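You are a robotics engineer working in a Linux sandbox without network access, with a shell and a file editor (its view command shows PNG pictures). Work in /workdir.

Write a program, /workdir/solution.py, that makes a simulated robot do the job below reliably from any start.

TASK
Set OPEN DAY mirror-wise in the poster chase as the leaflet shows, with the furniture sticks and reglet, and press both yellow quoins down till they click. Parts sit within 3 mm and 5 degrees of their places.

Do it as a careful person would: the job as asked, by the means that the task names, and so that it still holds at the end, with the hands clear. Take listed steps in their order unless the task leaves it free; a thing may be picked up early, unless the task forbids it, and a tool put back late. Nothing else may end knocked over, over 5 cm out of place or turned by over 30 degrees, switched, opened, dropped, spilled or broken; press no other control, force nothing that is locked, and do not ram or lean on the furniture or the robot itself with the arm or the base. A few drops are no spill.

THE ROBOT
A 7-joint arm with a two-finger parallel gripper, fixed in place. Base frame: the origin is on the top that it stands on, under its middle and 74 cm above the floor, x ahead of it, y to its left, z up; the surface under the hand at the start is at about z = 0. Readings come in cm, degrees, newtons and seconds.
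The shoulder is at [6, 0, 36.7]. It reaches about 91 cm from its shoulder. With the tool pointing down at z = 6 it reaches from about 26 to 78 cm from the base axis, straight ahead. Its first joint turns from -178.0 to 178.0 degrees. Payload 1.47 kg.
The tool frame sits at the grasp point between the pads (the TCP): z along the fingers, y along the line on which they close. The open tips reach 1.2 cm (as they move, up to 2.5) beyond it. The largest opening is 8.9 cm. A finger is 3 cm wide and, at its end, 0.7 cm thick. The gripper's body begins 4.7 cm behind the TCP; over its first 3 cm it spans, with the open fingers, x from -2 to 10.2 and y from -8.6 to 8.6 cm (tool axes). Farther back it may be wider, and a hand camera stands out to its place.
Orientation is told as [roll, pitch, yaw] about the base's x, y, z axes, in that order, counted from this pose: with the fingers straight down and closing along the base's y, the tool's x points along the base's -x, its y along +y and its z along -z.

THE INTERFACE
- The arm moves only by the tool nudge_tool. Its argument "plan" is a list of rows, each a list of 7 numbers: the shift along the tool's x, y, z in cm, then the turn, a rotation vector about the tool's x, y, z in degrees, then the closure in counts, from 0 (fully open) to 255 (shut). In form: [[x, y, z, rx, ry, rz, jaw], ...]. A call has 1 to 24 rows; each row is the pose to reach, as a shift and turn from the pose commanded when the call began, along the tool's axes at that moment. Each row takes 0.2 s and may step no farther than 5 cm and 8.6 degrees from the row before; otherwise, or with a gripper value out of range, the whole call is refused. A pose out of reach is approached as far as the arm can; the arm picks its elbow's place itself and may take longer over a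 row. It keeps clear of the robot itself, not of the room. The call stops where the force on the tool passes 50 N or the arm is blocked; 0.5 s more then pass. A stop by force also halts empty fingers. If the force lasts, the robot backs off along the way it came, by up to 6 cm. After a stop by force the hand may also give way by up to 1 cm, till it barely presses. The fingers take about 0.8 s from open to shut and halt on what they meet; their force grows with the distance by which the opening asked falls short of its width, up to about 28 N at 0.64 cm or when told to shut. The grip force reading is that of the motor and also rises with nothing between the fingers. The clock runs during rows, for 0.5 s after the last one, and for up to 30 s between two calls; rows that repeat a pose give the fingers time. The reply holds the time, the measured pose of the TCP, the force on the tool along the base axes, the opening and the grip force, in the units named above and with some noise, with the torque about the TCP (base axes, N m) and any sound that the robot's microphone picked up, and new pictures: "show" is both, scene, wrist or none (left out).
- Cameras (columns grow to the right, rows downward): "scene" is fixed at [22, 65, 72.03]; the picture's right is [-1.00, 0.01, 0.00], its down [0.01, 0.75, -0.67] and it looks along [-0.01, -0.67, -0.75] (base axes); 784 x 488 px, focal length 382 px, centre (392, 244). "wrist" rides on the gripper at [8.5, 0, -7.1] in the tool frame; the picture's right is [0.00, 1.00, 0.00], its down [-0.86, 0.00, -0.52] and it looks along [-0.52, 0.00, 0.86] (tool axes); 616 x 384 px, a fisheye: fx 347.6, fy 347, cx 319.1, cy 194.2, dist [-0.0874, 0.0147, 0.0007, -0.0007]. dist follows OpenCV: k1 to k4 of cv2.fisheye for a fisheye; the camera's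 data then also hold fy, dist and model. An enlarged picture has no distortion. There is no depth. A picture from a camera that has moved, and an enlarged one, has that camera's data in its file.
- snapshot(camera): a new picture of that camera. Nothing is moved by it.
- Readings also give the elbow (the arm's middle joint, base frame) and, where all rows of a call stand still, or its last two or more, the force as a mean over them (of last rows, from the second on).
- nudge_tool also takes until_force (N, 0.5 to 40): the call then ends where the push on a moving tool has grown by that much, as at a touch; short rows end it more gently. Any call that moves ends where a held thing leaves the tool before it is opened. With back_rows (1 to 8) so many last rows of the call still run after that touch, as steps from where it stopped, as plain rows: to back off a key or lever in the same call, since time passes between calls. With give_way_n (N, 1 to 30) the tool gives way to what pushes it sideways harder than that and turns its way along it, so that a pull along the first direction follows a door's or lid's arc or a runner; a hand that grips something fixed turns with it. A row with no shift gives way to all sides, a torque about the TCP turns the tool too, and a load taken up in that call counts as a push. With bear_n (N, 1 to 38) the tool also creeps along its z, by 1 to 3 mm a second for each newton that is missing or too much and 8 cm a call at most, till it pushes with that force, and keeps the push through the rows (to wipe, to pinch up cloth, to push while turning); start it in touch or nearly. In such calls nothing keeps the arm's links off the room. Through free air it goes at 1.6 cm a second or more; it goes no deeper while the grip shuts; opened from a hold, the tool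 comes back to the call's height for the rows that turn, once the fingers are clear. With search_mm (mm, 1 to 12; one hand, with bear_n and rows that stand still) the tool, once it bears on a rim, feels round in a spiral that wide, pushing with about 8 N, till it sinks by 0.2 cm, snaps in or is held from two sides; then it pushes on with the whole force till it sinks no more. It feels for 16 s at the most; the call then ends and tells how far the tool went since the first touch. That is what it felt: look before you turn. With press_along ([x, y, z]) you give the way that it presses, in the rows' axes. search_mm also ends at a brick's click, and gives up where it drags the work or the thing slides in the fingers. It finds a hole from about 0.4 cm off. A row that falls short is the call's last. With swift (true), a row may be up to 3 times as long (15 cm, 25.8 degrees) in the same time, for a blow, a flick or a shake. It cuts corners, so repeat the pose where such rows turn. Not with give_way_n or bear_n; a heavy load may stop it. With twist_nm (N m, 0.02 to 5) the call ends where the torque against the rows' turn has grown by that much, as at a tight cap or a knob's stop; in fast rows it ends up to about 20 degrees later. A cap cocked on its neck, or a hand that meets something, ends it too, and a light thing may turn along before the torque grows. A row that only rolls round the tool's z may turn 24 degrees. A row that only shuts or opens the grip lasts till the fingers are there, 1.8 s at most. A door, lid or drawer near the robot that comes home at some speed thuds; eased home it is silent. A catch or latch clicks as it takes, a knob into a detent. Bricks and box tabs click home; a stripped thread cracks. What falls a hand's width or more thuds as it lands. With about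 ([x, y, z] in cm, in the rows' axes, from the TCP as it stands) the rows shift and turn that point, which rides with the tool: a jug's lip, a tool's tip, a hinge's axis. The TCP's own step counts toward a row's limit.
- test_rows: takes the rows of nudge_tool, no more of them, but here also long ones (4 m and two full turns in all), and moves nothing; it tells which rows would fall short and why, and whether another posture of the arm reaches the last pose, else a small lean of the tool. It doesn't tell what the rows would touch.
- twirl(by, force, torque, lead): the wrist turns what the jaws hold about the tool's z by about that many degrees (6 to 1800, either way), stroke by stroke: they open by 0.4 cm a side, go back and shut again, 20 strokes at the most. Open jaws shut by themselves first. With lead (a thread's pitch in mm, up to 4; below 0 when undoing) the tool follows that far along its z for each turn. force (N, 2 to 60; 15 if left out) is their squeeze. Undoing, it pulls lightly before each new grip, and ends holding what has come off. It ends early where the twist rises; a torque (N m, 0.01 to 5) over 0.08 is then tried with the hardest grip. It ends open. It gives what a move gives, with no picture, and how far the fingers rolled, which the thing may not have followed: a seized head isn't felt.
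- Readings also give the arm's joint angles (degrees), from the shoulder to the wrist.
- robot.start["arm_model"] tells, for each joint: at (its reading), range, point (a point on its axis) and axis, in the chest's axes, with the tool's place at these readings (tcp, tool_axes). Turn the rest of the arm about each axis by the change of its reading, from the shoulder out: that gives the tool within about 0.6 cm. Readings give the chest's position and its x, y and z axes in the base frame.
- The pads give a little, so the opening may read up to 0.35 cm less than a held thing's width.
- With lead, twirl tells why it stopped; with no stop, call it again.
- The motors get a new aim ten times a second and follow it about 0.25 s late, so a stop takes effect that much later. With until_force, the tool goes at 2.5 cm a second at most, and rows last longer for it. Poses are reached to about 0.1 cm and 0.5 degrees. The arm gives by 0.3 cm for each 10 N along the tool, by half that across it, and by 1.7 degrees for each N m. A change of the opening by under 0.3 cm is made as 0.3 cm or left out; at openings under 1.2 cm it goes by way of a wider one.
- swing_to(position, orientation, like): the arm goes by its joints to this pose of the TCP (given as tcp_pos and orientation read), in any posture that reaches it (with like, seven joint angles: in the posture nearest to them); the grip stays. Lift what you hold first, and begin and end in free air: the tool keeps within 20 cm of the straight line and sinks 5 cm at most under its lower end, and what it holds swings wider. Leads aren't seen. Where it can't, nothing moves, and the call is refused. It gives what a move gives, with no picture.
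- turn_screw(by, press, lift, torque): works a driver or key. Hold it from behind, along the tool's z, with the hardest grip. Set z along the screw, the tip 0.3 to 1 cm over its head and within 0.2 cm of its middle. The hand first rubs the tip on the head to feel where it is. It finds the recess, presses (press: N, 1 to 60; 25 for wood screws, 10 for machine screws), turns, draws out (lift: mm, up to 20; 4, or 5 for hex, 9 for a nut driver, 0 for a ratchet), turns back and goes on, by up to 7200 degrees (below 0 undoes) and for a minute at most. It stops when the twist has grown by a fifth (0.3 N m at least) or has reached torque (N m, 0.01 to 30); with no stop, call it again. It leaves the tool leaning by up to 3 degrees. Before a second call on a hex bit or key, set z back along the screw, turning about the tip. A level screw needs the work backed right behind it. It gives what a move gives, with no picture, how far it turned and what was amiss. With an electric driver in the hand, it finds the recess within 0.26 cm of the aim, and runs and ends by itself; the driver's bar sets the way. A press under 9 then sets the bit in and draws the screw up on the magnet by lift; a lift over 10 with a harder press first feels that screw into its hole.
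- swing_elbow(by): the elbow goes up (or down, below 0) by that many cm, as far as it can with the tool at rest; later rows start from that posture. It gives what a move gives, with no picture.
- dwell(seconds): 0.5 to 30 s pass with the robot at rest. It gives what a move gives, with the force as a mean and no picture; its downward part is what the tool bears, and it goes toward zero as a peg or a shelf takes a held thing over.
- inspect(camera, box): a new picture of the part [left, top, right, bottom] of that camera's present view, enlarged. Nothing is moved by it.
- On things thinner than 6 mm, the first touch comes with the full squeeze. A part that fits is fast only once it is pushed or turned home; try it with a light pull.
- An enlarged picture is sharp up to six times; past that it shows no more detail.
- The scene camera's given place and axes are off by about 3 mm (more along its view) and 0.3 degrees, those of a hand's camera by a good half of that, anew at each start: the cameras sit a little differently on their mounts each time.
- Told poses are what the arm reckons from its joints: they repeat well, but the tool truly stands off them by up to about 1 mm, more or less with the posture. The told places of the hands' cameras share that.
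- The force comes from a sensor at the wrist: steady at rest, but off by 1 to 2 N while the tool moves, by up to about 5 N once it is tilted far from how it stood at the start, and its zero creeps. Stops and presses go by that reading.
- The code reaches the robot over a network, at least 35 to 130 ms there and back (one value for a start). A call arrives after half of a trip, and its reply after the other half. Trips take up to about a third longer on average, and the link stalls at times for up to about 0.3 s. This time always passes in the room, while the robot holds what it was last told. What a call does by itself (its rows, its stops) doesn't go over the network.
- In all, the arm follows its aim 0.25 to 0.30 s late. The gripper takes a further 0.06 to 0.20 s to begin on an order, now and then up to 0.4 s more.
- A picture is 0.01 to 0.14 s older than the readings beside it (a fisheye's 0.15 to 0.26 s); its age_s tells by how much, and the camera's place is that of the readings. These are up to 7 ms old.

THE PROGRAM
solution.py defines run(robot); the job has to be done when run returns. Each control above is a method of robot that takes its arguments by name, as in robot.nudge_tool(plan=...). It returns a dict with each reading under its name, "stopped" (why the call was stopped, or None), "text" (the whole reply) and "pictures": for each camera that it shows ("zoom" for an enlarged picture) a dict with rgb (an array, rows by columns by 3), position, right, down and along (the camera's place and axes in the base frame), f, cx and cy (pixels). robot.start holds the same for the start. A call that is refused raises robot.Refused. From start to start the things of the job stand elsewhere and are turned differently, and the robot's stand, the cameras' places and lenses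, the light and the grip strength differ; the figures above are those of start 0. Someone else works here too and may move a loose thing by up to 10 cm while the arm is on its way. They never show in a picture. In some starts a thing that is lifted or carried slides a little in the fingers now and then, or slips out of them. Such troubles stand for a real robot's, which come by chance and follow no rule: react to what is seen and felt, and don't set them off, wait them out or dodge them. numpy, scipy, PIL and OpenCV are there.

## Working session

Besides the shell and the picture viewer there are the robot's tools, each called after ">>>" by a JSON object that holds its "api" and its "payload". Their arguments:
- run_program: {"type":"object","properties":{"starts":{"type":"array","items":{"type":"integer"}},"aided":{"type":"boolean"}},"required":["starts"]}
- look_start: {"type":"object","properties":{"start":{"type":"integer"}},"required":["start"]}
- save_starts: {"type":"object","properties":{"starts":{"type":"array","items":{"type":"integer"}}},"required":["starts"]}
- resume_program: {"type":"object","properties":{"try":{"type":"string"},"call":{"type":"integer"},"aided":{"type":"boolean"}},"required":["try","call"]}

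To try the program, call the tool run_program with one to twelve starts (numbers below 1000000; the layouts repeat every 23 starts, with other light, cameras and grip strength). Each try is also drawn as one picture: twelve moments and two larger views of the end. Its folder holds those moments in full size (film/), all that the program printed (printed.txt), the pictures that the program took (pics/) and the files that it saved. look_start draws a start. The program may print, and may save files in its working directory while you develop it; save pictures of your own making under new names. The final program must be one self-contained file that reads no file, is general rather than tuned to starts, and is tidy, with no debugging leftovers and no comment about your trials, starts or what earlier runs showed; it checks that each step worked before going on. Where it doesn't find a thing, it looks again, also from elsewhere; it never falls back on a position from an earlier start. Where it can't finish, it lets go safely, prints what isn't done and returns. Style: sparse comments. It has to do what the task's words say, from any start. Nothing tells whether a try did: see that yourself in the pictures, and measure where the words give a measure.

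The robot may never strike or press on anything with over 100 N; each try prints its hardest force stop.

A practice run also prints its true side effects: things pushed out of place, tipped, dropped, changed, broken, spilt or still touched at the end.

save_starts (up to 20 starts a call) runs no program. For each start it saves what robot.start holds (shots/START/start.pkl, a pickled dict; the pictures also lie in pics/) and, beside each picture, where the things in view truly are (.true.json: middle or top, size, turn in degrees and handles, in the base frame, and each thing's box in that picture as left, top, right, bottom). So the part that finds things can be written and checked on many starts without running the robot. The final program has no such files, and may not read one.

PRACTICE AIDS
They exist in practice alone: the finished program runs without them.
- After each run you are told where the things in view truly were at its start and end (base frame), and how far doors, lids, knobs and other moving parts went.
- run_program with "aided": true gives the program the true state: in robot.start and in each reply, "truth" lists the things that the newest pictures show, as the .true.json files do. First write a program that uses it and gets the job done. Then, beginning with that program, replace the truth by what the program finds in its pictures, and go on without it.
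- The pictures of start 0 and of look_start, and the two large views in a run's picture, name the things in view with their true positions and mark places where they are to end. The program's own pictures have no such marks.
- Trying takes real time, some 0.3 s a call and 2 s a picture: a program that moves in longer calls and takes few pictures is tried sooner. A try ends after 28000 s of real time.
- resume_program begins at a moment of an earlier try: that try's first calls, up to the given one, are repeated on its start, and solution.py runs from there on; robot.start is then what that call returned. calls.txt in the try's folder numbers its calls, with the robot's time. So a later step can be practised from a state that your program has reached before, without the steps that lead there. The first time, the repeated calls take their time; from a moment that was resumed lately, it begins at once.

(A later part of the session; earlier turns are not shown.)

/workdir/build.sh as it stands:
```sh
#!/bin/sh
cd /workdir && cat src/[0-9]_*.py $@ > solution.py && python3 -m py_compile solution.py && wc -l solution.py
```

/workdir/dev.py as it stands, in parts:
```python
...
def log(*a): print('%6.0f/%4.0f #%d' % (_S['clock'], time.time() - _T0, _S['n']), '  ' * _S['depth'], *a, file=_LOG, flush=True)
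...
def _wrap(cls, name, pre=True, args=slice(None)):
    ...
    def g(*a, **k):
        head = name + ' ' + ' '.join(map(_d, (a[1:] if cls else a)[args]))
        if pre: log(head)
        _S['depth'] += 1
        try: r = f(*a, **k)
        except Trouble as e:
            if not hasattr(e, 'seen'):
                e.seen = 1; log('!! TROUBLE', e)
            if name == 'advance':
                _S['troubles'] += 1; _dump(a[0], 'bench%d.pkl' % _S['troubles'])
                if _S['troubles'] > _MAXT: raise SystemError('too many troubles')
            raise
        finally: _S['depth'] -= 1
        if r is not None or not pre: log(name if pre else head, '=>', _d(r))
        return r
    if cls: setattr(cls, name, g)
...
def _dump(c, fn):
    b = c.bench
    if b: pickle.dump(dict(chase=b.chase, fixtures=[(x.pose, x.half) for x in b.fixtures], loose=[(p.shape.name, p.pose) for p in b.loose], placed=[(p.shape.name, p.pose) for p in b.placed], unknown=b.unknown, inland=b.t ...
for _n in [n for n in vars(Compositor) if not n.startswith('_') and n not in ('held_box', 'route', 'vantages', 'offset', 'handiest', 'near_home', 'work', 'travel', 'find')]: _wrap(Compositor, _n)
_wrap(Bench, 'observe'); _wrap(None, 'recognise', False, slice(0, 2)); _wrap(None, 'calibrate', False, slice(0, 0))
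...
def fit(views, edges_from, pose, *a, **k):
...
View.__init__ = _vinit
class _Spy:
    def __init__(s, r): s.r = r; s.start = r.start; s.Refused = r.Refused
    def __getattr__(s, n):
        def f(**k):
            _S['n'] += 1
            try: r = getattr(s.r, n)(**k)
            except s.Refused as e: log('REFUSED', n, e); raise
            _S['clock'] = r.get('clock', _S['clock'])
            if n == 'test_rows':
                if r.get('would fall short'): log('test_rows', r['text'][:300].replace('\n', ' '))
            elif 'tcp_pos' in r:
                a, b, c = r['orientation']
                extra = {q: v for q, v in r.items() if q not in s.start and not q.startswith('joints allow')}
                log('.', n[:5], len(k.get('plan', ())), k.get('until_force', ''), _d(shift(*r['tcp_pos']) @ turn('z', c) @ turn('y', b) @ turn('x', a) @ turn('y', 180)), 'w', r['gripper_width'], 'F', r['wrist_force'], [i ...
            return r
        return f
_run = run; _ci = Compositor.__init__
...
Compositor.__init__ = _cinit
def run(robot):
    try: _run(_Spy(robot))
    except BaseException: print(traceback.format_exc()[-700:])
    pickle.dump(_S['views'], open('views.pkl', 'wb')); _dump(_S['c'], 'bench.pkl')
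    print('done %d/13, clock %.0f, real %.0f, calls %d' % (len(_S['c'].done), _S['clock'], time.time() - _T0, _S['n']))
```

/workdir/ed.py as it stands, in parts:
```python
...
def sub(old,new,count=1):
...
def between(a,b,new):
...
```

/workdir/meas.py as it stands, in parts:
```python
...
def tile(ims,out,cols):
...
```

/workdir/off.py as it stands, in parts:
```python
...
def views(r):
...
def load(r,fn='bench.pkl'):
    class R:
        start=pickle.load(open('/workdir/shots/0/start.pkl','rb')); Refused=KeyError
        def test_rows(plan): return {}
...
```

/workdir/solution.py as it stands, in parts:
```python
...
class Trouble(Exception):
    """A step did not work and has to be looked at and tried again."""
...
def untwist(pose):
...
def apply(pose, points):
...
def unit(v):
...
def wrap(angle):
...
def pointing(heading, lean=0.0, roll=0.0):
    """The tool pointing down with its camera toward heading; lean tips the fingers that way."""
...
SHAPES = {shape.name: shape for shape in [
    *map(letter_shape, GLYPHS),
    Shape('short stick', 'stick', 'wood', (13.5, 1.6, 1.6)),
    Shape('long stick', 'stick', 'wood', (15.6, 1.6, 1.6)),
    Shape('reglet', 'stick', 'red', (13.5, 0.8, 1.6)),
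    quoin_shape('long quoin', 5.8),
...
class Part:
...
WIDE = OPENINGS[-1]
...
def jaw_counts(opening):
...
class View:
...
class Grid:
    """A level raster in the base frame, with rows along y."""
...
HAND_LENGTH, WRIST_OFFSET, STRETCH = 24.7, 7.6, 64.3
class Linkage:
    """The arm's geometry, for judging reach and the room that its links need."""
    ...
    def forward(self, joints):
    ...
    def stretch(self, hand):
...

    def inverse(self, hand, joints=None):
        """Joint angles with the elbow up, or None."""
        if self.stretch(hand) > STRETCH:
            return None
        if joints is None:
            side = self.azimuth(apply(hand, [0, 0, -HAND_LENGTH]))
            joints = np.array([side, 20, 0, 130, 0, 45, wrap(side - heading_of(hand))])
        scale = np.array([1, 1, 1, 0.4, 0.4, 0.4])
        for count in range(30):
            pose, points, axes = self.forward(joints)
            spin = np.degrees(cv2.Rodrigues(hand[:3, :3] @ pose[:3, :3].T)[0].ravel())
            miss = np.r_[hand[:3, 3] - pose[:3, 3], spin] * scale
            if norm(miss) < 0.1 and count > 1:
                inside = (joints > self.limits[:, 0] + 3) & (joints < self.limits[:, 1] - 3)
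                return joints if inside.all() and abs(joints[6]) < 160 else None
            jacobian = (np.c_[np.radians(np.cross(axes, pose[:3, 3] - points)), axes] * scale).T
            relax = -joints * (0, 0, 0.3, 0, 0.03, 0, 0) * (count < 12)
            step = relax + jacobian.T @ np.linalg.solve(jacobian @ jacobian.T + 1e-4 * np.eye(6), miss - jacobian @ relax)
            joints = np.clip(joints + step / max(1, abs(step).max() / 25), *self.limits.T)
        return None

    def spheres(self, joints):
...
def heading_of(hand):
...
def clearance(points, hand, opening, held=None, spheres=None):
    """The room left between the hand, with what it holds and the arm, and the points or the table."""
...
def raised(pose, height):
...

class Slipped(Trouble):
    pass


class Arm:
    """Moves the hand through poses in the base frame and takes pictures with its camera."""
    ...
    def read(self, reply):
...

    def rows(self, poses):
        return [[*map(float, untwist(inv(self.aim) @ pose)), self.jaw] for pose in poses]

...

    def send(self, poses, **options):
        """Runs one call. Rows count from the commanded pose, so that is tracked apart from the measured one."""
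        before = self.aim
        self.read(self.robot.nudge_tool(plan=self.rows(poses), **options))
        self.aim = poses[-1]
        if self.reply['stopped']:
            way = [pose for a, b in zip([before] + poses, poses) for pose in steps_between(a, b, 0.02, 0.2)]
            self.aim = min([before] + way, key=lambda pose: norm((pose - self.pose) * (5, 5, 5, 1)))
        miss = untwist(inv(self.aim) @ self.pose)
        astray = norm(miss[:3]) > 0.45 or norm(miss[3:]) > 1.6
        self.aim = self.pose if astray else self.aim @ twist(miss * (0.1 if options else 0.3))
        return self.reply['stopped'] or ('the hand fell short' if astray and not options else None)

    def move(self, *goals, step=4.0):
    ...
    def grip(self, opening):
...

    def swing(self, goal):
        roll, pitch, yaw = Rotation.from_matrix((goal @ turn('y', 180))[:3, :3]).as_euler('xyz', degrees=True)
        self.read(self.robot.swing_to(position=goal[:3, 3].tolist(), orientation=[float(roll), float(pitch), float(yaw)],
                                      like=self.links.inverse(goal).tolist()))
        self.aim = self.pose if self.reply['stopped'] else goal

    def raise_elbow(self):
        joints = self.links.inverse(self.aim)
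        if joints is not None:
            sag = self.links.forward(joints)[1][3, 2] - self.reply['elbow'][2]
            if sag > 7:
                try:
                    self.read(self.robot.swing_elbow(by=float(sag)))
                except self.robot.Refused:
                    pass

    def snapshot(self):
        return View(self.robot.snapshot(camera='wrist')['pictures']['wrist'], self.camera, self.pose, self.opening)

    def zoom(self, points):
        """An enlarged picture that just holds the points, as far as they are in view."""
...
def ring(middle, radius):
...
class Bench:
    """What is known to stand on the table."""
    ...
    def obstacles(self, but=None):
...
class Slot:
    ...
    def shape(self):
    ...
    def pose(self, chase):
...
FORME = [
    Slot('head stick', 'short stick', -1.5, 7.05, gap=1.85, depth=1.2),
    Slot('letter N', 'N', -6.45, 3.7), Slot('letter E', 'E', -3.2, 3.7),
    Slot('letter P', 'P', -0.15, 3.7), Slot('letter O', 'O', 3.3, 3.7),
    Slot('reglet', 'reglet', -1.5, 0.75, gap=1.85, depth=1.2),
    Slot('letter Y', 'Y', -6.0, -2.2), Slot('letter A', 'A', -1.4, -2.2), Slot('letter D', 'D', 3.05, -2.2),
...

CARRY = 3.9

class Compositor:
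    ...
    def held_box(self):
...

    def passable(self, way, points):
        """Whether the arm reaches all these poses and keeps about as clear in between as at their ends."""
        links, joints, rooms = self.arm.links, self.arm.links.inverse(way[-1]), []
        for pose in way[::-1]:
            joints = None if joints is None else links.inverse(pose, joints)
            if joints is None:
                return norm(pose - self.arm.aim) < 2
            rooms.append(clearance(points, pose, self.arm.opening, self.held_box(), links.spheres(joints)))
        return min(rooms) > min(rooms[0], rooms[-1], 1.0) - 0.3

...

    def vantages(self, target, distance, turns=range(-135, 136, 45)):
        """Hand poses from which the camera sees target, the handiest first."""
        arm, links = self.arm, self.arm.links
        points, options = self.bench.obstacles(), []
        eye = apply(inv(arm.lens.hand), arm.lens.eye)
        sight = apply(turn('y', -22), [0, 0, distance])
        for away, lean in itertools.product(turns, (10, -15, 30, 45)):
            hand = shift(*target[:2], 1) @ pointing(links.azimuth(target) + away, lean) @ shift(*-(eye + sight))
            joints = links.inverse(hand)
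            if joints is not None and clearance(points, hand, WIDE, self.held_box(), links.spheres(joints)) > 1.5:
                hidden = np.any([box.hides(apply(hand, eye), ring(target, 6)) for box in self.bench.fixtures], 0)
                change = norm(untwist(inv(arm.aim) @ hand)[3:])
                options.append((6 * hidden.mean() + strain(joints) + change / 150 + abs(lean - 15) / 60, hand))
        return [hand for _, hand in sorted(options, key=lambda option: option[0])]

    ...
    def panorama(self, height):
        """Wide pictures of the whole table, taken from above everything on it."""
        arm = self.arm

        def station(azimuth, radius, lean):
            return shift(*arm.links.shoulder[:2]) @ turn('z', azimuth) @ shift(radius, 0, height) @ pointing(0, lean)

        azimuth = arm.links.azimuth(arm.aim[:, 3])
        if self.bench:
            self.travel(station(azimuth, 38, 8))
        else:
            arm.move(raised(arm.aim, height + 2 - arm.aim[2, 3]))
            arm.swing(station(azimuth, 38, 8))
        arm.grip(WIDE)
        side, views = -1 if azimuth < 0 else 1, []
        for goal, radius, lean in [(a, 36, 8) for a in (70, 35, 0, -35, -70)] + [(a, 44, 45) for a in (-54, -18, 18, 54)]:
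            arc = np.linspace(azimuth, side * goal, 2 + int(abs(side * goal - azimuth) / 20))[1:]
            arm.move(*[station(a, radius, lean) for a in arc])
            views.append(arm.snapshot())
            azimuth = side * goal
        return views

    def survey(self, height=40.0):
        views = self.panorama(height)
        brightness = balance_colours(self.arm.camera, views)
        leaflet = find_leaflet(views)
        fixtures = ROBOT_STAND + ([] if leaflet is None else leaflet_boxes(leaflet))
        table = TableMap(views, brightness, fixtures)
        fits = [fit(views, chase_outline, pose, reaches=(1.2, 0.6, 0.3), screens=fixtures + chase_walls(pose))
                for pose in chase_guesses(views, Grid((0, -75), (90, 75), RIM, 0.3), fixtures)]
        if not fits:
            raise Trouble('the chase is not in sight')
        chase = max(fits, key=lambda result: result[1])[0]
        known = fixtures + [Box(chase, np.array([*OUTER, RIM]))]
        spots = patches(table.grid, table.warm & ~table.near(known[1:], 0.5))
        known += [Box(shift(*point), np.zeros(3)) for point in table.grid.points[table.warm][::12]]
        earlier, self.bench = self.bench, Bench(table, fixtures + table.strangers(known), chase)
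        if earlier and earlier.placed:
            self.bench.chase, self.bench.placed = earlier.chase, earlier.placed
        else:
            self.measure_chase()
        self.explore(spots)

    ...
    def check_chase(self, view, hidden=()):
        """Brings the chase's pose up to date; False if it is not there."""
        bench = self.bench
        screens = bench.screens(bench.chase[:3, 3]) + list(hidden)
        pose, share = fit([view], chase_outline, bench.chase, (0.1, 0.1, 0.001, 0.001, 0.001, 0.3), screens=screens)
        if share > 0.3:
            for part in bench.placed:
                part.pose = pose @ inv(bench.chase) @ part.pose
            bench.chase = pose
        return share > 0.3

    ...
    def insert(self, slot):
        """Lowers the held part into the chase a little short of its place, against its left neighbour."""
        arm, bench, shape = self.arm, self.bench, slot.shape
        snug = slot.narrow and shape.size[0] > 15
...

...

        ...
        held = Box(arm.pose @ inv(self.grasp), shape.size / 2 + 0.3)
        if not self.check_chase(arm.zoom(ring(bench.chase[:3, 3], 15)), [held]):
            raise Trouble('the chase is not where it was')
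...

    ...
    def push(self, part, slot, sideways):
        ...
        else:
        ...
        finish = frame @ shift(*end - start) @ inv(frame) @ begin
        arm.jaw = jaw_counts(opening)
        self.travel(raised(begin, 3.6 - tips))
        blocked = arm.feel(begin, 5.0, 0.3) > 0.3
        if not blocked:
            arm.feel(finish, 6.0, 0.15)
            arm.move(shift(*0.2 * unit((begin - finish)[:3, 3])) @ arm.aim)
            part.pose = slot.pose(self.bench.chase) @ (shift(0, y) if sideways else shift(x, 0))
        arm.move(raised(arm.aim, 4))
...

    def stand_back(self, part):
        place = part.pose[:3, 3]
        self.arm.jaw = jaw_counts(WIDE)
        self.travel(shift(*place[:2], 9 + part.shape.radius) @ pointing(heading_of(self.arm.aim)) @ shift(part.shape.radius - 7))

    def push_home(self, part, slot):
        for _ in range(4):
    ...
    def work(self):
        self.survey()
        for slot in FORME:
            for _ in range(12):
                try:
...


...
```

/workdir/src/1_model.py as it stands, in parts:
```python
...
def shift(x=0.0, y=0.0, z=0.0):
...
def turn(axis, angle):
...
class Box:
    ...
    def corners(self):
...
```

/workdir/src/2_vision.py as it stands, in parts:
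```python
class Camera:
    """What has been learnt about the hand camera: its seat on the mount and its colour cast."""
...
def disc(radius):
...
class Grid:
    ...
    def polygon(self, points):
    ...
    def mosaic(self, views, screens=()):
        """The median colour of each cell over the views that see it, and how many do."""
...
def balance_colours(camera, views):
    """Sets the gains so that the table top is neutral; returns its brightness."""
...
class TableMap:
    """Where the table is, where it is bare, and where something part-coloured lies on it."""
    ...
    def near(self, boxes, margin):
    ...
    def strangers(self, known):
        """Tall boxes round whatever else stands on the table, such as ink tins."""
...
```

```bash
cd /workdir; for r in 012_start0 012_start5; do grep -B1 "\. swing" runs/$r/log.txt | cut -c1-200 | head -12; done; grep -c . runs/012_start0/log.txt; grep " \. nudge" runs/012_start0/log.txt | sed -n '20,42p' | cut -c1-150
```

```text
     2/   1 #1      . nudge 5  H(46.17,3.04,42.00 h179.9 l-0.1 r0.2) w 8.87 F [-0.4, -0.1, -0.1] [79, -35, -57, 115, -29, 85, -149]  
     5/   2 #2      . swing 0  H(43.84,2.84,40.02 h4.1 l8.1 r0.1) w 8.87 F [-0.4, -0.1, 0.1] [4, -26, 0, 131, 0, 65, 0]  
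     2/   1 #1      . nudge 6  H(50.96,-15.74,42.02 h-180.0 l-0.0 r0.0) w 8.88 F [-0.1, 0.0, 0.0] [0, 0, -18, 102, 0, 78, 160]  
     6/   2 #2      . swing 0  H(41.89,-12.56,40.05 h-19.3 l7.8 r0.0) w 8.88 F [0.1, -0.1, -0.4] [-18, -25, 0, 131, 0, 66, 0]  
773
    54/  38 #39      . nudge 3  H(47.27,19.17,7.84 h4.9 l-0.0 r-0.1) w 0.0 F [-0.1, 0.3, 0.0] [32, 25, -6, 131, 7, 23, 14]  
    56/  39 #41        . nudge 9  H(48.68,34.99,27.81 h39.2 l9.9 r0.0) w 0.0 F [-0.8, 0.4, 0.5] [38, 11, 1, 113, 0, 44, 0]  
    58/  40 #42        . nudge 1  H(48.69,34.98,27.71 h39.2 l9.9 r0.0) w 8.87 F [-0.2, 0.2, -0.1] [38, 11, 1, 113, 0, 44, 0]  {'mean force': [-0.41, 0
    63/  45 #45        . nudge 8  H(63.48,19.74,27.76 h18.8 l10.1 r0.0) w 8.87 F [-0.5, 0.1, 0.1] [24, 21, -6, 99, 3, 48, -2]  
    81/  68 #48        . nudge 7  H(72.53,3.55,27.72 h2.9 l9.8 r0.0) w 8.87 F [-0.6, 0.2, 0.2] [13, 34, -13, 81, 9, 55, -5]  
    88/  76 #51        . nudge 8  H(71.88,25.56,26.19 h21.2 l30.2 r0.0) w 8.87 F [-0.6, -0.5, 0.4] [26, 32, -5, 96, 7, 21, -4]  
    92/  80 #54        . nudge 14  H(82.87,-16.97,26.21 h-12.3 l29.9 r-0.2) w 8.87 F [-0.2, -0.3, 0.0] [-5, 49, -11, 66, 13, 34, -7]  
    97/  82 #57        . nudge 16  H(35.74,1.83,27.68 h2.7 l10.2 r0.2) w 8.87 F [-0.2, 0.1, -0.5] [13, -41, -10, 162, -9, 48, 8]  
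   101/  86 #60        . nudge 9  H(24.78,20.79,27.76 h2.8 l10.0 r-0.2) w 8.87 F [-0.4, 0.1, 0.2] [34, -44, 19, 162, 7, 53, 41]  
   112/  98 #63        . nudge 17  H(14.59,-22.79,25.16 h-7.8 l-15.0 r0.1) w 8.87 F [-0.3, 0.2, -0.2] [-18, -42, -38, 157, -35, 75, -23]  
   120/ 108 #66        . nudge 3  H(9.63,-23.66,25.16 h-20.2 l-15.0 r0.0) w 8.87 F [0.0, 0.4, 0.3] [-26, -45, -41, 157, -37, 77, -21]  
   128/ 118 #69        . nudge 9  H(-3.68,-24.73,27.79 h-67.2 l9.8 r-0.1) w 8.87 F [0.0, -0.3, -0.3] [-103, -47, -13, 164, -3, 55, -44]  
   136/ 126 #75      . nudge 16  H(25.35,-19.74,27.96 h-44.3 l3.5 r-3.9) w 8.87 F [-0.5, -0.1, -0.2] [-79, -45, 28, 158, 28, 63, -26]  
   140/ 127 #76      . nudge 16  H(25.47,28.41,11.96 h-7.2 l0.2 r0.2) w 8.87 F [0.0, 0.1, -0.1] [-39, -25, 103, 151, 49, 32, 27]  
   142/ 128 #77      . nudge 1  H(25.50,28.38,11.96 h-6.7 l0.2 r0.1) w 5.47 F [-0.4, 0.3, 0.1] [-39, -25, 103, 151, 49, 32, 26]  {'mean force': [-0.17
   143/ 129 #79      . nudge 3  H(23.92,28.40,6.43 h-6.7 l-0.0 r-0.1) w 3.37 F [-0.1, 0.3, 0.1] [-56, -30, 126, 149, 66, 26, 16]  
   146/ 130 #80      . nudge 9 6.0 H(23.95,28.41,2.89 h-7.1 l-0.0 r-0.1) w 3.37 F [-0.1, 0.2, 0.7] [-65, -36, 137, 145, 77, 24, 8]  
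   147/ 131 #81      . nudge 1  H(23.95,28.38,2.88 h-7.1 l-0.0 r-0.1) w 1.6 F [-0.1, 0.2, 0.2] [-65, -36, 137, 145, 77, 24, 8]  {'mean force': [-0.23,
   148/ 132 #82      . nudge 4  H(23.95,28.31,6.80 h-7.1 l-0.1 r-0.1) w 1.6 F [-0.4, 0.2, -0.1] [-56, -28, 126, 150, 64, 25, 18]  
   151/ 134 #84      . nudge 10  H(48.26,13.93,6.94 h-2.1 l-0.2 r-0.2) w 1.6 F [-0.4, 0.1, -0.1] [-105, -43, 126, 128, 61, 39, -21]  
   154/ 138 #87      . nudge 12  H(15.98,30.03,6.75 h71.6 l-0.0 r-0.1) w 1.6 F [-0.2, 0.1, 0.0] [-57, -18, 139, 155, 51, 15, -37]  
   157/ 139 #88      . nudge 9 6.0 H(16.03,30.01,3.47 h71.5 l-0.1 r-0.2) w 1.6 F [-0.5, 0.1, -0.2] [-68, -26, 153, 151, 66, 12, -50]  
   158/ 140 #89      . nudge 4 4.0 H(16.02,30.03,2.97 h71.5 l-0.0 r-0.2) w 1.6 F [-0.3, -0.1, -0.2] [-69, -27, 154, 150, 68, 12, -52]  
```

```bash
cd /workdir && cat > t_tin.py <<'E'
from off import *
ims=[]
for run in sys.argv[1:]:
    V=views(run); c=load(run); vs=V[1:10]
    for v in vs: v.camera=V[-1].camera
    cam=Camera(); cam.mount=V[-1].camera.mount
    for v in vs: v.camera=cam
    b=balance_colours(cam,vs); fx=c.bench.fixtures[:8]
    t=TableMap(vs,b,fx); rgb,_=t.grid.mosaic(vs,fx)
    im=np.clip(rgb,0,255).astype(np.uint8); m=im.copy(); m[t.covered]=(0,0,255); m[t.warm]=(255,255,0)
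    for box in c.bench.fixtures[8:]: cv2.polylines(m,[cv2.convexHull(t.grid.polygon(box.corners()))],True,(255,0,0),1,shift=4)
    ims+= [cv2.resize(x[100:400],None,fx=1.5,fy=1.5) for x in (im,m)]
tile(ims,'my/a.png',2)
E
python3 t_tin.py 012_start0 012_start5; python3 - <<'E'
import json,glob
for s in (0,5):
    for f in sorted(glob.glob(f'/workdir/shots/{s}/pics/*.true.json'))[:1]:
        d=json.load(open(f))
        for t in (d if isinstance(d,list) else d.get('things',d)):
            if 'tin' in t['name']: print(s,str(t)[:150])
E
```

```text
(no output)
```

View /workdir/my/a.png

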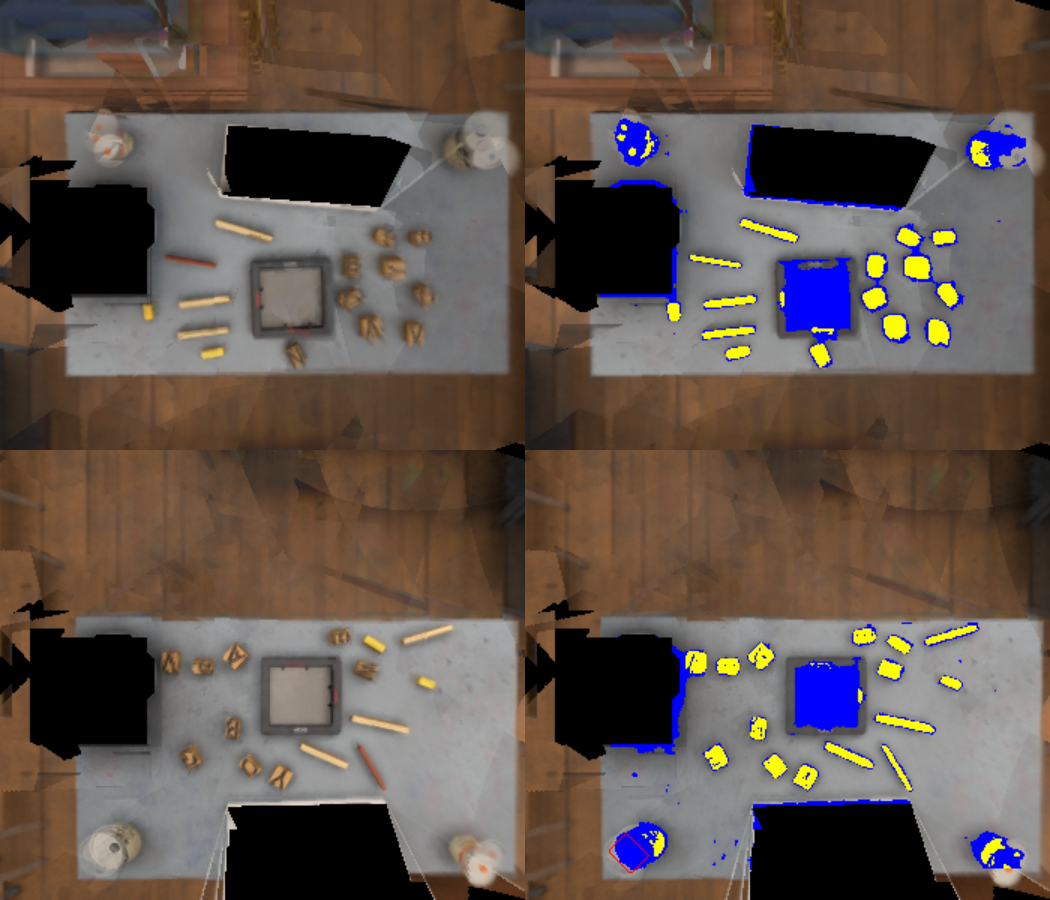

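```bash
cd /workdir && cat ed.py && python3 - <<'E'
from ed import *
between('    def strangers(self, known):','        return boxes\n','''    def strangers(self, known):
        """Tall boxes round whatever else stands on the table, such as ink tins."""
        rest = cv2.morphologyEx((self.covered & ~self.near(known, 3.0)).astype(np.uint8), cv2.MORPH_OPEN, disc(6))
        count, labels = cv2.connectedComponents(rest)
        boxes = []
        for blob in (labels == label for label in range(1, count)):
            if self.warm[blob].mean() < 0.45 and blob.sum() * self.grid.step ** 2 > 45:
                centre, size, angle = cv2.minAreaRect(self.grid.points[blob][:, :2].astype(np.float32))
                boxes.append(Box(shift(*centre, 5) @ turn('z', angle), np.r_[size, 10] / 2))
''')
E
tail -15 src/2_vision.py
```

```text
import glob
def sub(old,new,count=1):
    hits=[f for f in sorted(glob.glob('/workdir/src/*.py')) if old in open(f).read()]
    assert len(hits)==1,(hits,old[:80])
    s=open(hits[0]).read(); assert count==0 or s.count(old)==count,(s.count(old),old[:80])
    open(hits[0],'w').write(s.replace(old,new))
def between(a,b,new):
    hits=[f for f in sorted(glob.glob('/workdir/src/*.py')) if a in open(f).read()]
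    assert len(hits)==1,(hits,a)
    s=open(hits[0]).read(); assert s.count(a)==1,a; i=s.index(a); j=s.index(b,i+1) if b else len(s)
    open(hits[0],'w').write(s[:i]+new+s[j:])
            mask |= self.grid.fill(box.corners())
        return cv2.dilate(mask, disc(margin / self.grid.step)) > 0

    def strangers(self, known):
        """Tall boxes round whatever else stands on the table, such as ink tins."""
        rest = cv2.morphologyEx((self.covered & ~self.near(known, 3.0)).astype(np.uint8), cv2.MORPH_OPEN, disc(6))
        count, labels = cv2.connectedComponents(rest)
        boxes = []
        for blob in (labels == label for label in range(1, count)):
            if self.warm[blob].mean() < 0.45 and blob.sum() * self.grid.step ** 2 > 45:
                centre, size, angle = cv2.minAreaRect(self.grid.points[blob][:, :2].astype(np.float32))
                boxes.append(Box(shift(*centre, 5) @ turn('z', angle), np.r_[size, 10] / 2))
        return boxes
```

```bash
cd /workdir && python3 - <<'E'
from ed import *
sub('''    def inverse(self, hand, joints=None):
        """Joint angles with the elbow up, or None."""
        if self.stretch(hand) > STRETCH:
            return None
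        if joints is None:
            side = self.azimuth(apply(hand, [0, 0, -HAND_LENGTH]))
            joints = np.array([side, 20, 0, 130, 0, 45, wrap(side - heading_of(hand))])
''','''    def inverse(self, hand):
        """Joint angles with the elbow up, or None."""
        if self.stretch(hand) > STRETCH:
            return None
        side = self.azimuth(apply(hand, [0, 0, -HAND_LENGTH]))
        joints = np.array([side, 20, 0, 130, 0, 45, wrap(side - heading_of(hand))])
''')
sub('''class Slipped(Trouble):
    pass


''','')
between('    def rows(self, poses):','    def send(','')
sub('''        self.read(self.robot.nudge_tool(plan=self.rows(poses), **options))
''','''        rows = [[*map(float, untwist(inv(before) @ pose)), self.jaw] for pose in poses]
        self.read(self.robot.nudge_tool(plan=rows, **options))
''')
between('    def swing(self, goal):','    def snapshot(','''    def swing(self, goal):
        """Goes by the joints, always to the same posture: the arm's own error changes with it."""
        angles = Rotation.from_matrix((goal @ turn('y', 180))[:3, :3]).as_euler('xyz', degrees=True)
        try:
            self.read(self.robot.swing_to(position=goal[:3, 3].tolist(), orientation=angles.tolist(),
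                                          like=self.links.inverse(goal).tolist()))
        except self.robot.Refused:
            return False
        self.aim = self.pose if self.reply['stopped'] else goal
        if self.reply['stopped']:
            raise Trouble(self.reply['stopped'])
        return True

''')
between('    def passable(self, way, points):','    def vantages(','''    def room(self, joints, points):
        links = self.arm.links
        return clearance(points, links.forward(joints)[0], self.arm.opening, self.held_box(), links.spheres(joints))

    def passable(self, postures, points):
        """Whether the arm keeps about as clear between these postures as in the first and the last."""
        least = min(self.room(postures[0], points), self.room(postures[-1], points), 1.3) - 0.3
        return all(self.room(joints, points) > least for a, b in zip(postures, postures[1:])
                   for joints in np.linspace(a, b, 3 + int((abs(b - a) / (2.5, 2.5, 3, 3, 5, 5, 8)).max())))

    def routes(self, goal):
        """Clear ways to goal as poses to swing through, with a step up or aside at either end if need be."""
        arm, links, points = self.arm, self.arm.links, self.bench.obstacles()

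        def doors(pose):
            outward = turn('z', links.azimuth(pose[:, 3]))
            high = max(38 - pose[2, 3], 12)
            for out, up in ((0, 0), (0, 4), (0, 10), (-10, 3), (10, 3), (-18, 8), (0, high), (-12, high), (12, high)):
                door = shift(*apply(outward, [out, 0, up])) @ pose
                joints = links.inverse(door)
                if joints is not None and (not up or self.room(joints, points) > 1):
                    yield np.hypot(out, up), door, joints

        pairs = sorted(itertools.product(doors(arm.aim), doors(goal)), key=lambda pair: pair[0][0] + pair[1][0])
        for (away, start, first), (back, end, last) in pairs:
            fewest = 1 + int(abs(last - first)[:6].max() / 70)
            for legs in (fewest, 2 * fewest):
                poses = [links.forward(joints)[0] for joints in np.linspace(first, last, legs + 1)]
                heights = np.linspace(start[2, 3], end[2, 3], legs + 1) + 1.5
                way = [raised(pose, z - pose[2, 3]) for pose, z in zip(poses, heights)][1:-1]
                way = [start] * bool(away) + way + [end] * bool(back) + [goal]
                postures = [np.array(arm.reply['joint angles'])] + [links.inverse(pose) for pose in way]
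                if all(joints is not None for joints in postures) and self.passable(postures, points):
                    yield way

    def travel(self, goal):
        refusals = 0
        while refusals < 6:
            way = next(itertools.islice(self.routes(goal), refusals, None), None)
            if way is None:
                break
            if all(map(self.arm.swing, way)):
                return
            refusals += 1
        raise Trouble('no clear way for the arm')

''')
sub('CARRY = 3.9','CARRY = 4.5')
between('''        if self.bench:
            self.travel(station(azimuth, 38, 8))''','    def survey(','''        if self.bench:
            self.travel(station(azimuth, 38, 8))
        else:
            arm.move(raised(arm.aim, height + 2 - arm.aim[2, 3]))
            if not any(arm.swing(station(azimuth, radius, 8)) for radius in (38, 46, 30)):
                arm.move(station(azimuth, 38, 8))
        arm.grip(WIDE)
        side, views = -1 if azimuth < 0 else 1, []
        for goal, radius, lean in [(a, 36, 8) for a in (70, 35, 0, -35, -70)] + [(a, 44, 45) for a in (-54, -18, 18, 54)]:
            arc = np.linspace(azimuth, side * goal, 2 + int(abs(side * goal - azimuth) / 20))[1:]
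            if not arm.swing(station(arc[-1], radius, lean)):
                arm.move(*[station(a, radius, lean) for a in arc])
            views.append(arm.snapshot())
            azimuth = side * goal
        return views

''')
sub('''        known += [Box(shift(*point), np.zeros(3)) for point in table.grid.points[table.warm][::12]]
''','')
sub('''        arm.jaw = jaw_counts(opening)
        self.travel(raised(begin, 3.6 - tips))
''','''        self.travel(raised(begin, 4.0 - tips))
        arm.grip(opening)
''')
sub('''            arm.move(shift(*0.2 * unit((begin - finish)[:3, 3])) @ arm.aim)
''','''            arm.move(shift(*0.35 * unit((begin - finish)[:3, 3])) @ arm.pose)
''')
sub('''        self.arm.jaw = jaw_counts(WIDE)
        self.travel(shift(*place[:2], 9 + part.shape.radius) @ pointing(heading_of(self.arm.aim)) @ shift(part.shape.radius - 7))
''','''        self.travel(shift(*place[:2], 9 + part.shape.radius) @ pointing(heading_of(self.arm.aim)) @ shift(part.shape.radius - 7))
        self.arm.grip(WIDE)
''')
sub('''        pose, share = fit([view], chase_outline, bench.chase, (0.1, 0.1, 0.001, 0.001, 0.001, 0.3), screens=screens)
''','''        pose, share = fit([view], chase_outline, bench.chase, (0.3, 0.3, 0.001, 0.001, 0.001, 0.2), screens=screens)
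''')
sub("self.check_chase(arm.zoom(ring(bench.chase[:3, 3], 15)), [held])","self.check_chase(arm.snapshot(), [held])")
E
python3 - <<'E'
s=open('/workdir/dev.py').read()
s=s.replace("('held_box', 'route',","('held_box', 'routes', 'room', 'passable',")
s=s.replace("""        finally: _S['depth'] -= 1
""","""        finally: _S['depth'] -= 1
        if name == 'advance': _dump(a[0], 'state%d.pkl' % _S['n'])
""")
s=s.replace("opening=c.arm.opening), open","opening=c.arm.opening, mount=c.arm.camera.mount, gains=c.arm.camera.gains, jaw=c.arm.jaw, ndone=len(c.done), links=c.arm.links.__dict__, lens=(c.arm.lens.picture, c.arm.lens.hand)), open")
s=s.replace("""def run(robot):
    try: _run(_Spy(robot))
""","""_RESUME = None
def _resume(robot):
    d = pickle.loads(_RESUME); c = Compositor.__new__(Compositor); _S['c'] = c
    a = Arm.__new__(Arm); a.robot = robot; a.camera = Camera(); a.camera.mount, a.camera.gains = d['mount'], d['gains']
    a.read(robot.dwell(seconds=0.5)); a.aim, a.jaw = d['aim'], d['jaw']
    a.links = Linkage.__new__(Linkage); a.links.__dict__ = d['links']; a.lens = View(d['lens'][0], a.camera, d['lens'][1], WIDE)
    Arm.__new__ = lambda *x: a; Arm.__init__ = lambda *x: None; _ci(c, robot)
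    t = TableMap.__new__(TableMap); t.grid = Grid((-30, -100), (110, 100), 1.0, 0.4); t.inland = d['inland']
    b = c.bench = Bench(t, [Box(*x) for x in d['fixtures']], d['chase'])
    b.loose = [Part(SHAPES[n], p) for n, p in d['loose']]; b.placed = [Part(SHAPES[n], p) for n, p in d['placed']]; b.unknown = d['unknown']
    c.done = FORME[:d['ndone']]
    c.work()
def run(robot):
    try: (_resume if _RESUME else _run)(_Spy(robot))
""")
s=s.replace("if q not in s.start and not","if q not in _KEYS and not q.startswith('stopped') and not").replace("class _Spy:","_KEYS = %r\nclass _Spy:"%(set(__import__('pickle').load(open('/workdir/shots/0/start.pkl','rb')))|{'mean force'}))
s=s.replace("(r['stopped'] or '')[:150]","(r['stopped'] or '').replace('the force on the tool changed by as much as was asked; the commanded pose now lies on the row\\'s line, as far along as the tool got', 'F')[:200]")
open('/workdir/dev.py','w').write(s)
open('/workdir/build.sh','w').write('''#!/bin/bash
# build.sh [dev.py [state.pkl]]
cd /workdir; cat src/[0-9]_*.py $1 > solution.py
if [ -n "$2" ]; then python3 -c "
import base64,zlib,sys
print('import base64,zlib\\n_RESUME = zlib.decompress(base64.b64decode(%r))' % base64.b64encode(zlib.compress(open('$2','rb').read())))" >> solution.py; fi
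python3 -m py_compile solution.py && wc -l solution.py
''')
E
python3 - <<'E'
import sys; sys.path.insert(0,'/workdir')
from ed import *
sub('''        self.survey()
        for slot in FORME:
''','''        if self.bench is None:
            self.survey()
        for slot in FORME[len(self.done):]:
''')
E
sed -i "s/lens=(c.arm.lens.picture, c.arm.lens.hand)/lens=(dict(c.arm.lens.picture, rgb=c.arm.lens.picture['rgb'][..., :0]), c.arm.lens.hand)/" dev.py
./build.sh dev.py
```

```text
1723 solution.py
```

>>> {"api": "run_program", "payload": {"starts": [0,5]}}

```text
start 0: the program ran to its end; ended at 1036 s after 672 calls; force stops 0; side effects: none; picture: runs/013_start0/film.png
truly, at the start (base frame, cm): poster chase middle [47.1, 19.1, 1.0], turned 178.0 degrees; letter o block middle [82.3, 18.5, 1.2], turned -35.0 degrees; letter p block middle [71.9, 3.2, 1.2], turned -64.0 degrees; letter e block middle [81.2, 3.4, 1.2], turned 87.0 degrees; letter n block middle [48.3, 34.2, 1.2], turned -28.0 degrees; letter d block middle [62.8, 19.4, 1.2], turned 62.0 degrees; letter a block middle [68.0, 26.9, 1.2], turned 171.0 degrees; letter y block middle [73.8, 11.0, 1.2], turned 88.0 degrees; short furniture stick middle [23.8, 28.4, 0.8], turned -7.0 degrees; short furniture stick middle [24.2, 20.2, 0.8], turned 174.0 degrees; thin reglet middle [20.4, 9.3, 0.8], turned -170.0 degrees; long furniture stick middle [34.7, 1.2, 0.8], turned 17.0 degrees; long quoin middle [26.2, 33.8, 0.6], turned -10.0 degrees; short quoin middle [9.1, 22.8, 0.6], turned 172.0 degrees; leaflet middle [50.0, -15.3, 13.3], turned -174.0 degrees; letter b block middle [63.0, 10.9, 1.2], turned -176.0 degrees
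truly, at the end (base frame, cm): poster chase middle [47.2, 19.1, 1.0], turned 178.0 degrees; letter o block middle [43.7, 15.5, 1.6], turned 178.0 degrees; letter p block middle [47.2, 15.4, 1.6], turned 178.0 degrees; letter e block middle [50.2, 15.3, 1.6], turned 178.0 degrees; letter n block middle [53.5, 15.2, 1.6], turned -2.0 degrees; letter d block middle [44.1, 21.4, 1.6], turned 178.0 degrees; letter a block middle [48.6, 21.3, 1.6], turned 178.0 degrees; letter y block middle [53.2, 21.1, 1.6], turned 178.0 degrees; short furniture stick middle [48.4, 12.0, 1.2], turned -2.0 degrees; short furniture stick middle [48.9, 24.6, 1.2], turned 178.0 degrees; thin reglet middle [48.6, 18.3, 1.2], turned 178.0 degrees; long furniture stick middle [41.1, 19.3, 1.2], turned 88.0 degrees; long quoin middle [29.9, 29.9, 0.6], turned 142.0 degrees; short quoin middle [9.1, 22.8, 0.6], turned 172.0 degrees; letter b block middle [63.0, 10.9, 1.2], turned -176.0 degrees
truly, parts that move: proof press carriage slides from 0 (shut) to 600 (open) mm: 0 at the start, 0 to 0 on the way, 0 at the end; proof press roller turns from 0 (shut) to 360 (open) degrees: 0 at the start, 0 to 0 on the way, 0 at the end
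letter A: the fingers met something at the A; trying again
letter A: the A is not where it was; trying again
letter D: the letter D met something on its way down; trying again
foot stick: the short stick is not where it was; trying again
done 11/13, clock 1036, real 742, calls 672

start 5: the program ran to its end; ended at 704 s after 451 calls; force stops 0; side effects: none; picture: runs/013_start5/film.png
truly, at the start (base frame, cm): poster chase middle [49.9, 5.5, 1.0], turned 0.0 degrees; letter o block middle [36.5, 24.2, 1.2], turned 142.0 degrees; letter p block middle [24.0, -2.3, 1.2], turned -94.0 degrees; letter e block middle [60.1, -10.3, 1.2], turned -96.0 degrees; letter n block middle [67.0, -1.4, 1.2], turned -69.0 degrees; letter d block middle [20.7, 21.9, 1.2], turned 149.0 degrees; letter a block middle [32.8, -5.1, 1.2], turned 42.0 degrees; letter y block middle [44.6, 27.0, 1.2], turned 30.0 degrees; short furniture stick middle [83.5, -10.7, 0.8], turned 164.0 degrees; short furniture stick middle [56.1, 21.4, 0.8], turned -156.0 degrees; thin reglet middle [68.9, 24.6, 0.8], turned 59.0 degrees; long furniture stick middle [71.0, 13.0, 0.8], turned 12.0 degrees; long quoin middle [69.5, -8.2, 0.6], turned -148.0 degrees; short quoin middle [83.5, 2.2, 0.6], turned -69.0 degrees; letter b block middle [32.0, 14.1, 1.2], turned 4.0 degrees; letter v block middle [15.6, -3.5, 1.2], turned 2.0 degrees
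truly, at the end (base frame, cm): poster chase middle [49.9, 5.5, 1.0], turned 0.0 degrees; letter o block middle [53.3, 9.2, 1.6], turned -180.0 degrees; letter p block middle [49.8, 9.2, 1.6], turned 0.0 degrees; letter e block middle [46.7, 9.2, 1.6], turned 0.0 degrees; letter n block middle [43.4, 9.2, 1.6], turned 0.0 degrees; letter d block middle [53.0, 3.3, 1.6], turned 0.0 degrees; letter a block middle [48.5, 3.3, 1.6], turned 0.0 degrees; letter y block middle [43.9, 3.2, 1.6], turned 0.0 degrees; short furniture stick middle [48.4, -0.1, 1.2], turned 0.0 degrees; short furniture stick middle [48.4, 12.5, 1.2], turned -180.0 degrees; thin reglet middle [48.5, 6.2, 1.2], turned 0.0 degrees; long furniture stick middle [56.0, 5.5, 1.2], turned 91.0 degrees; long quoin middle [48.4, -1.7, 1.5], turned -180.0 degrees; short quoin middle [83.5, 2.2, 0.6], turned -69.0 degrees; letter b block middle [32.0, 14.1, 1.2], turned 4.0 degrees; letter v block middle [15.6, -3.5, 1.2], turned 2.0 degrees
letter A: the fingers met something at the A; trying again
letter A: the A is not where it was; trying again
long quoin: the long quoin has not clicked; trying again
long quoin: the long quoin has not clicked; trying again
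long quoin: the long quoin has not clicked; trying again
long quoin: the long quoin has not clicked; trying again
long quoin: the long quoin has not clicked; trying again
long quoin: the long quoin has not clicked; trying again
n_path>.Trouble: the long quoin has not clicked

During handling of the above exception, another exception occurred:

Traceback (most recent call last):
  File "solution.py", line 1720, in run
    try: (_resume if _RESUME else _run)(_Spy(robot))
         ~~~~~~~~~~~~~~~~~~~~~~~~~~~~~~^^^^^^^^^^^^^
  File "solution.py", line 1626, in run
    Compositor(robot).work()
    ~~~~~~~~~~~~~~~~~~~~~~^^
  File "solution.py", line 1616, in work
    if self.advance(slot):
       ~~~~~~~~~~~~^^^^^^
  File "solution.py", line 1663, in g
    if _S['troubles'] > _MAXT: raise SystemError('too many troubles')
                               ^^^^^^^^^^^^^^^^^^^^^^^^^^^^^^^^^^^^^^
SystemError: too many troubles

done 11/13, clock 704, real 521, calls 451
```

```bash
cd /workdir && cat > lg.sh <<'E'
#!/bin/bash
# lg.sh RUN from to [width]
awk -F'#' -v a=$2 -v b=$3 '{split($2,x," "); if (x[1]>=a && x[1]<=b) print}' $(ls -d /workdir/runs/$1* | head -1)/log.txt | sed -E 's/^ *[0-9]+\/ *[0-9]+ //; s/  +/ /g' | cut -c1-${4:-190}
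E
chmod +x lg.sh; grep TROUBLE runs/013_start*/log.txt | cut -c1-140; grep -h REFUSED runs/013_start*/log.txt | cut -c1-220 | head -5; grep -h "sound\|click" runs/013_start5/log.txt | grep " \. " | cut -c1-260 | head
```

```text
runs/013_start0/log.txt:   564/ 392 #368      !! TROUBLE the fingers met something at the A
runs/013_start0/log.txt:   564/ 395 #370        !! TROUBLE the A is not where it was
runs/013_start0/log.txt:   628/ 442 #413      !! TROUBLE the letter D met something on its way down
runs/013_start0/log.txt:   709/ 495 #472        !! TROUBLE the short stick is not where it was
runs/013_start5/log.txt:   388/ 281 #257      !! TROUBLE the fingers met something at the A
runs/013_start5/log.txt:   389/ 284 #259        !! TROUBLE the A is not where it was
runs/013_start5/log.txt:   622/ 451 #415      !! TROUBLE the long quoin has not clicked
runs/013_start5/log.txt:   636/ 462 #421      !! TROUBLE the long quoin has not clicked
runs/013_start5/log.txt:   650/ 474 #427      !! TROUBLE the long quoin has not clicked
runs/013_start5/log.txt:   663/ 486 #433      !! TROUBLE the long quoin has not clicked
runs/013_start5/log.txt:   677/ 497 #439      !! TROUBLE the long quoin has not clicked
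runs/013_start5/log.txt:   690/ 509 #445      !! TROUBLE the long quoin has not clicked
runs/013_start5/log.txt:   704/ 521 #451      !! TROUBLE the long quoin has not clicked
```

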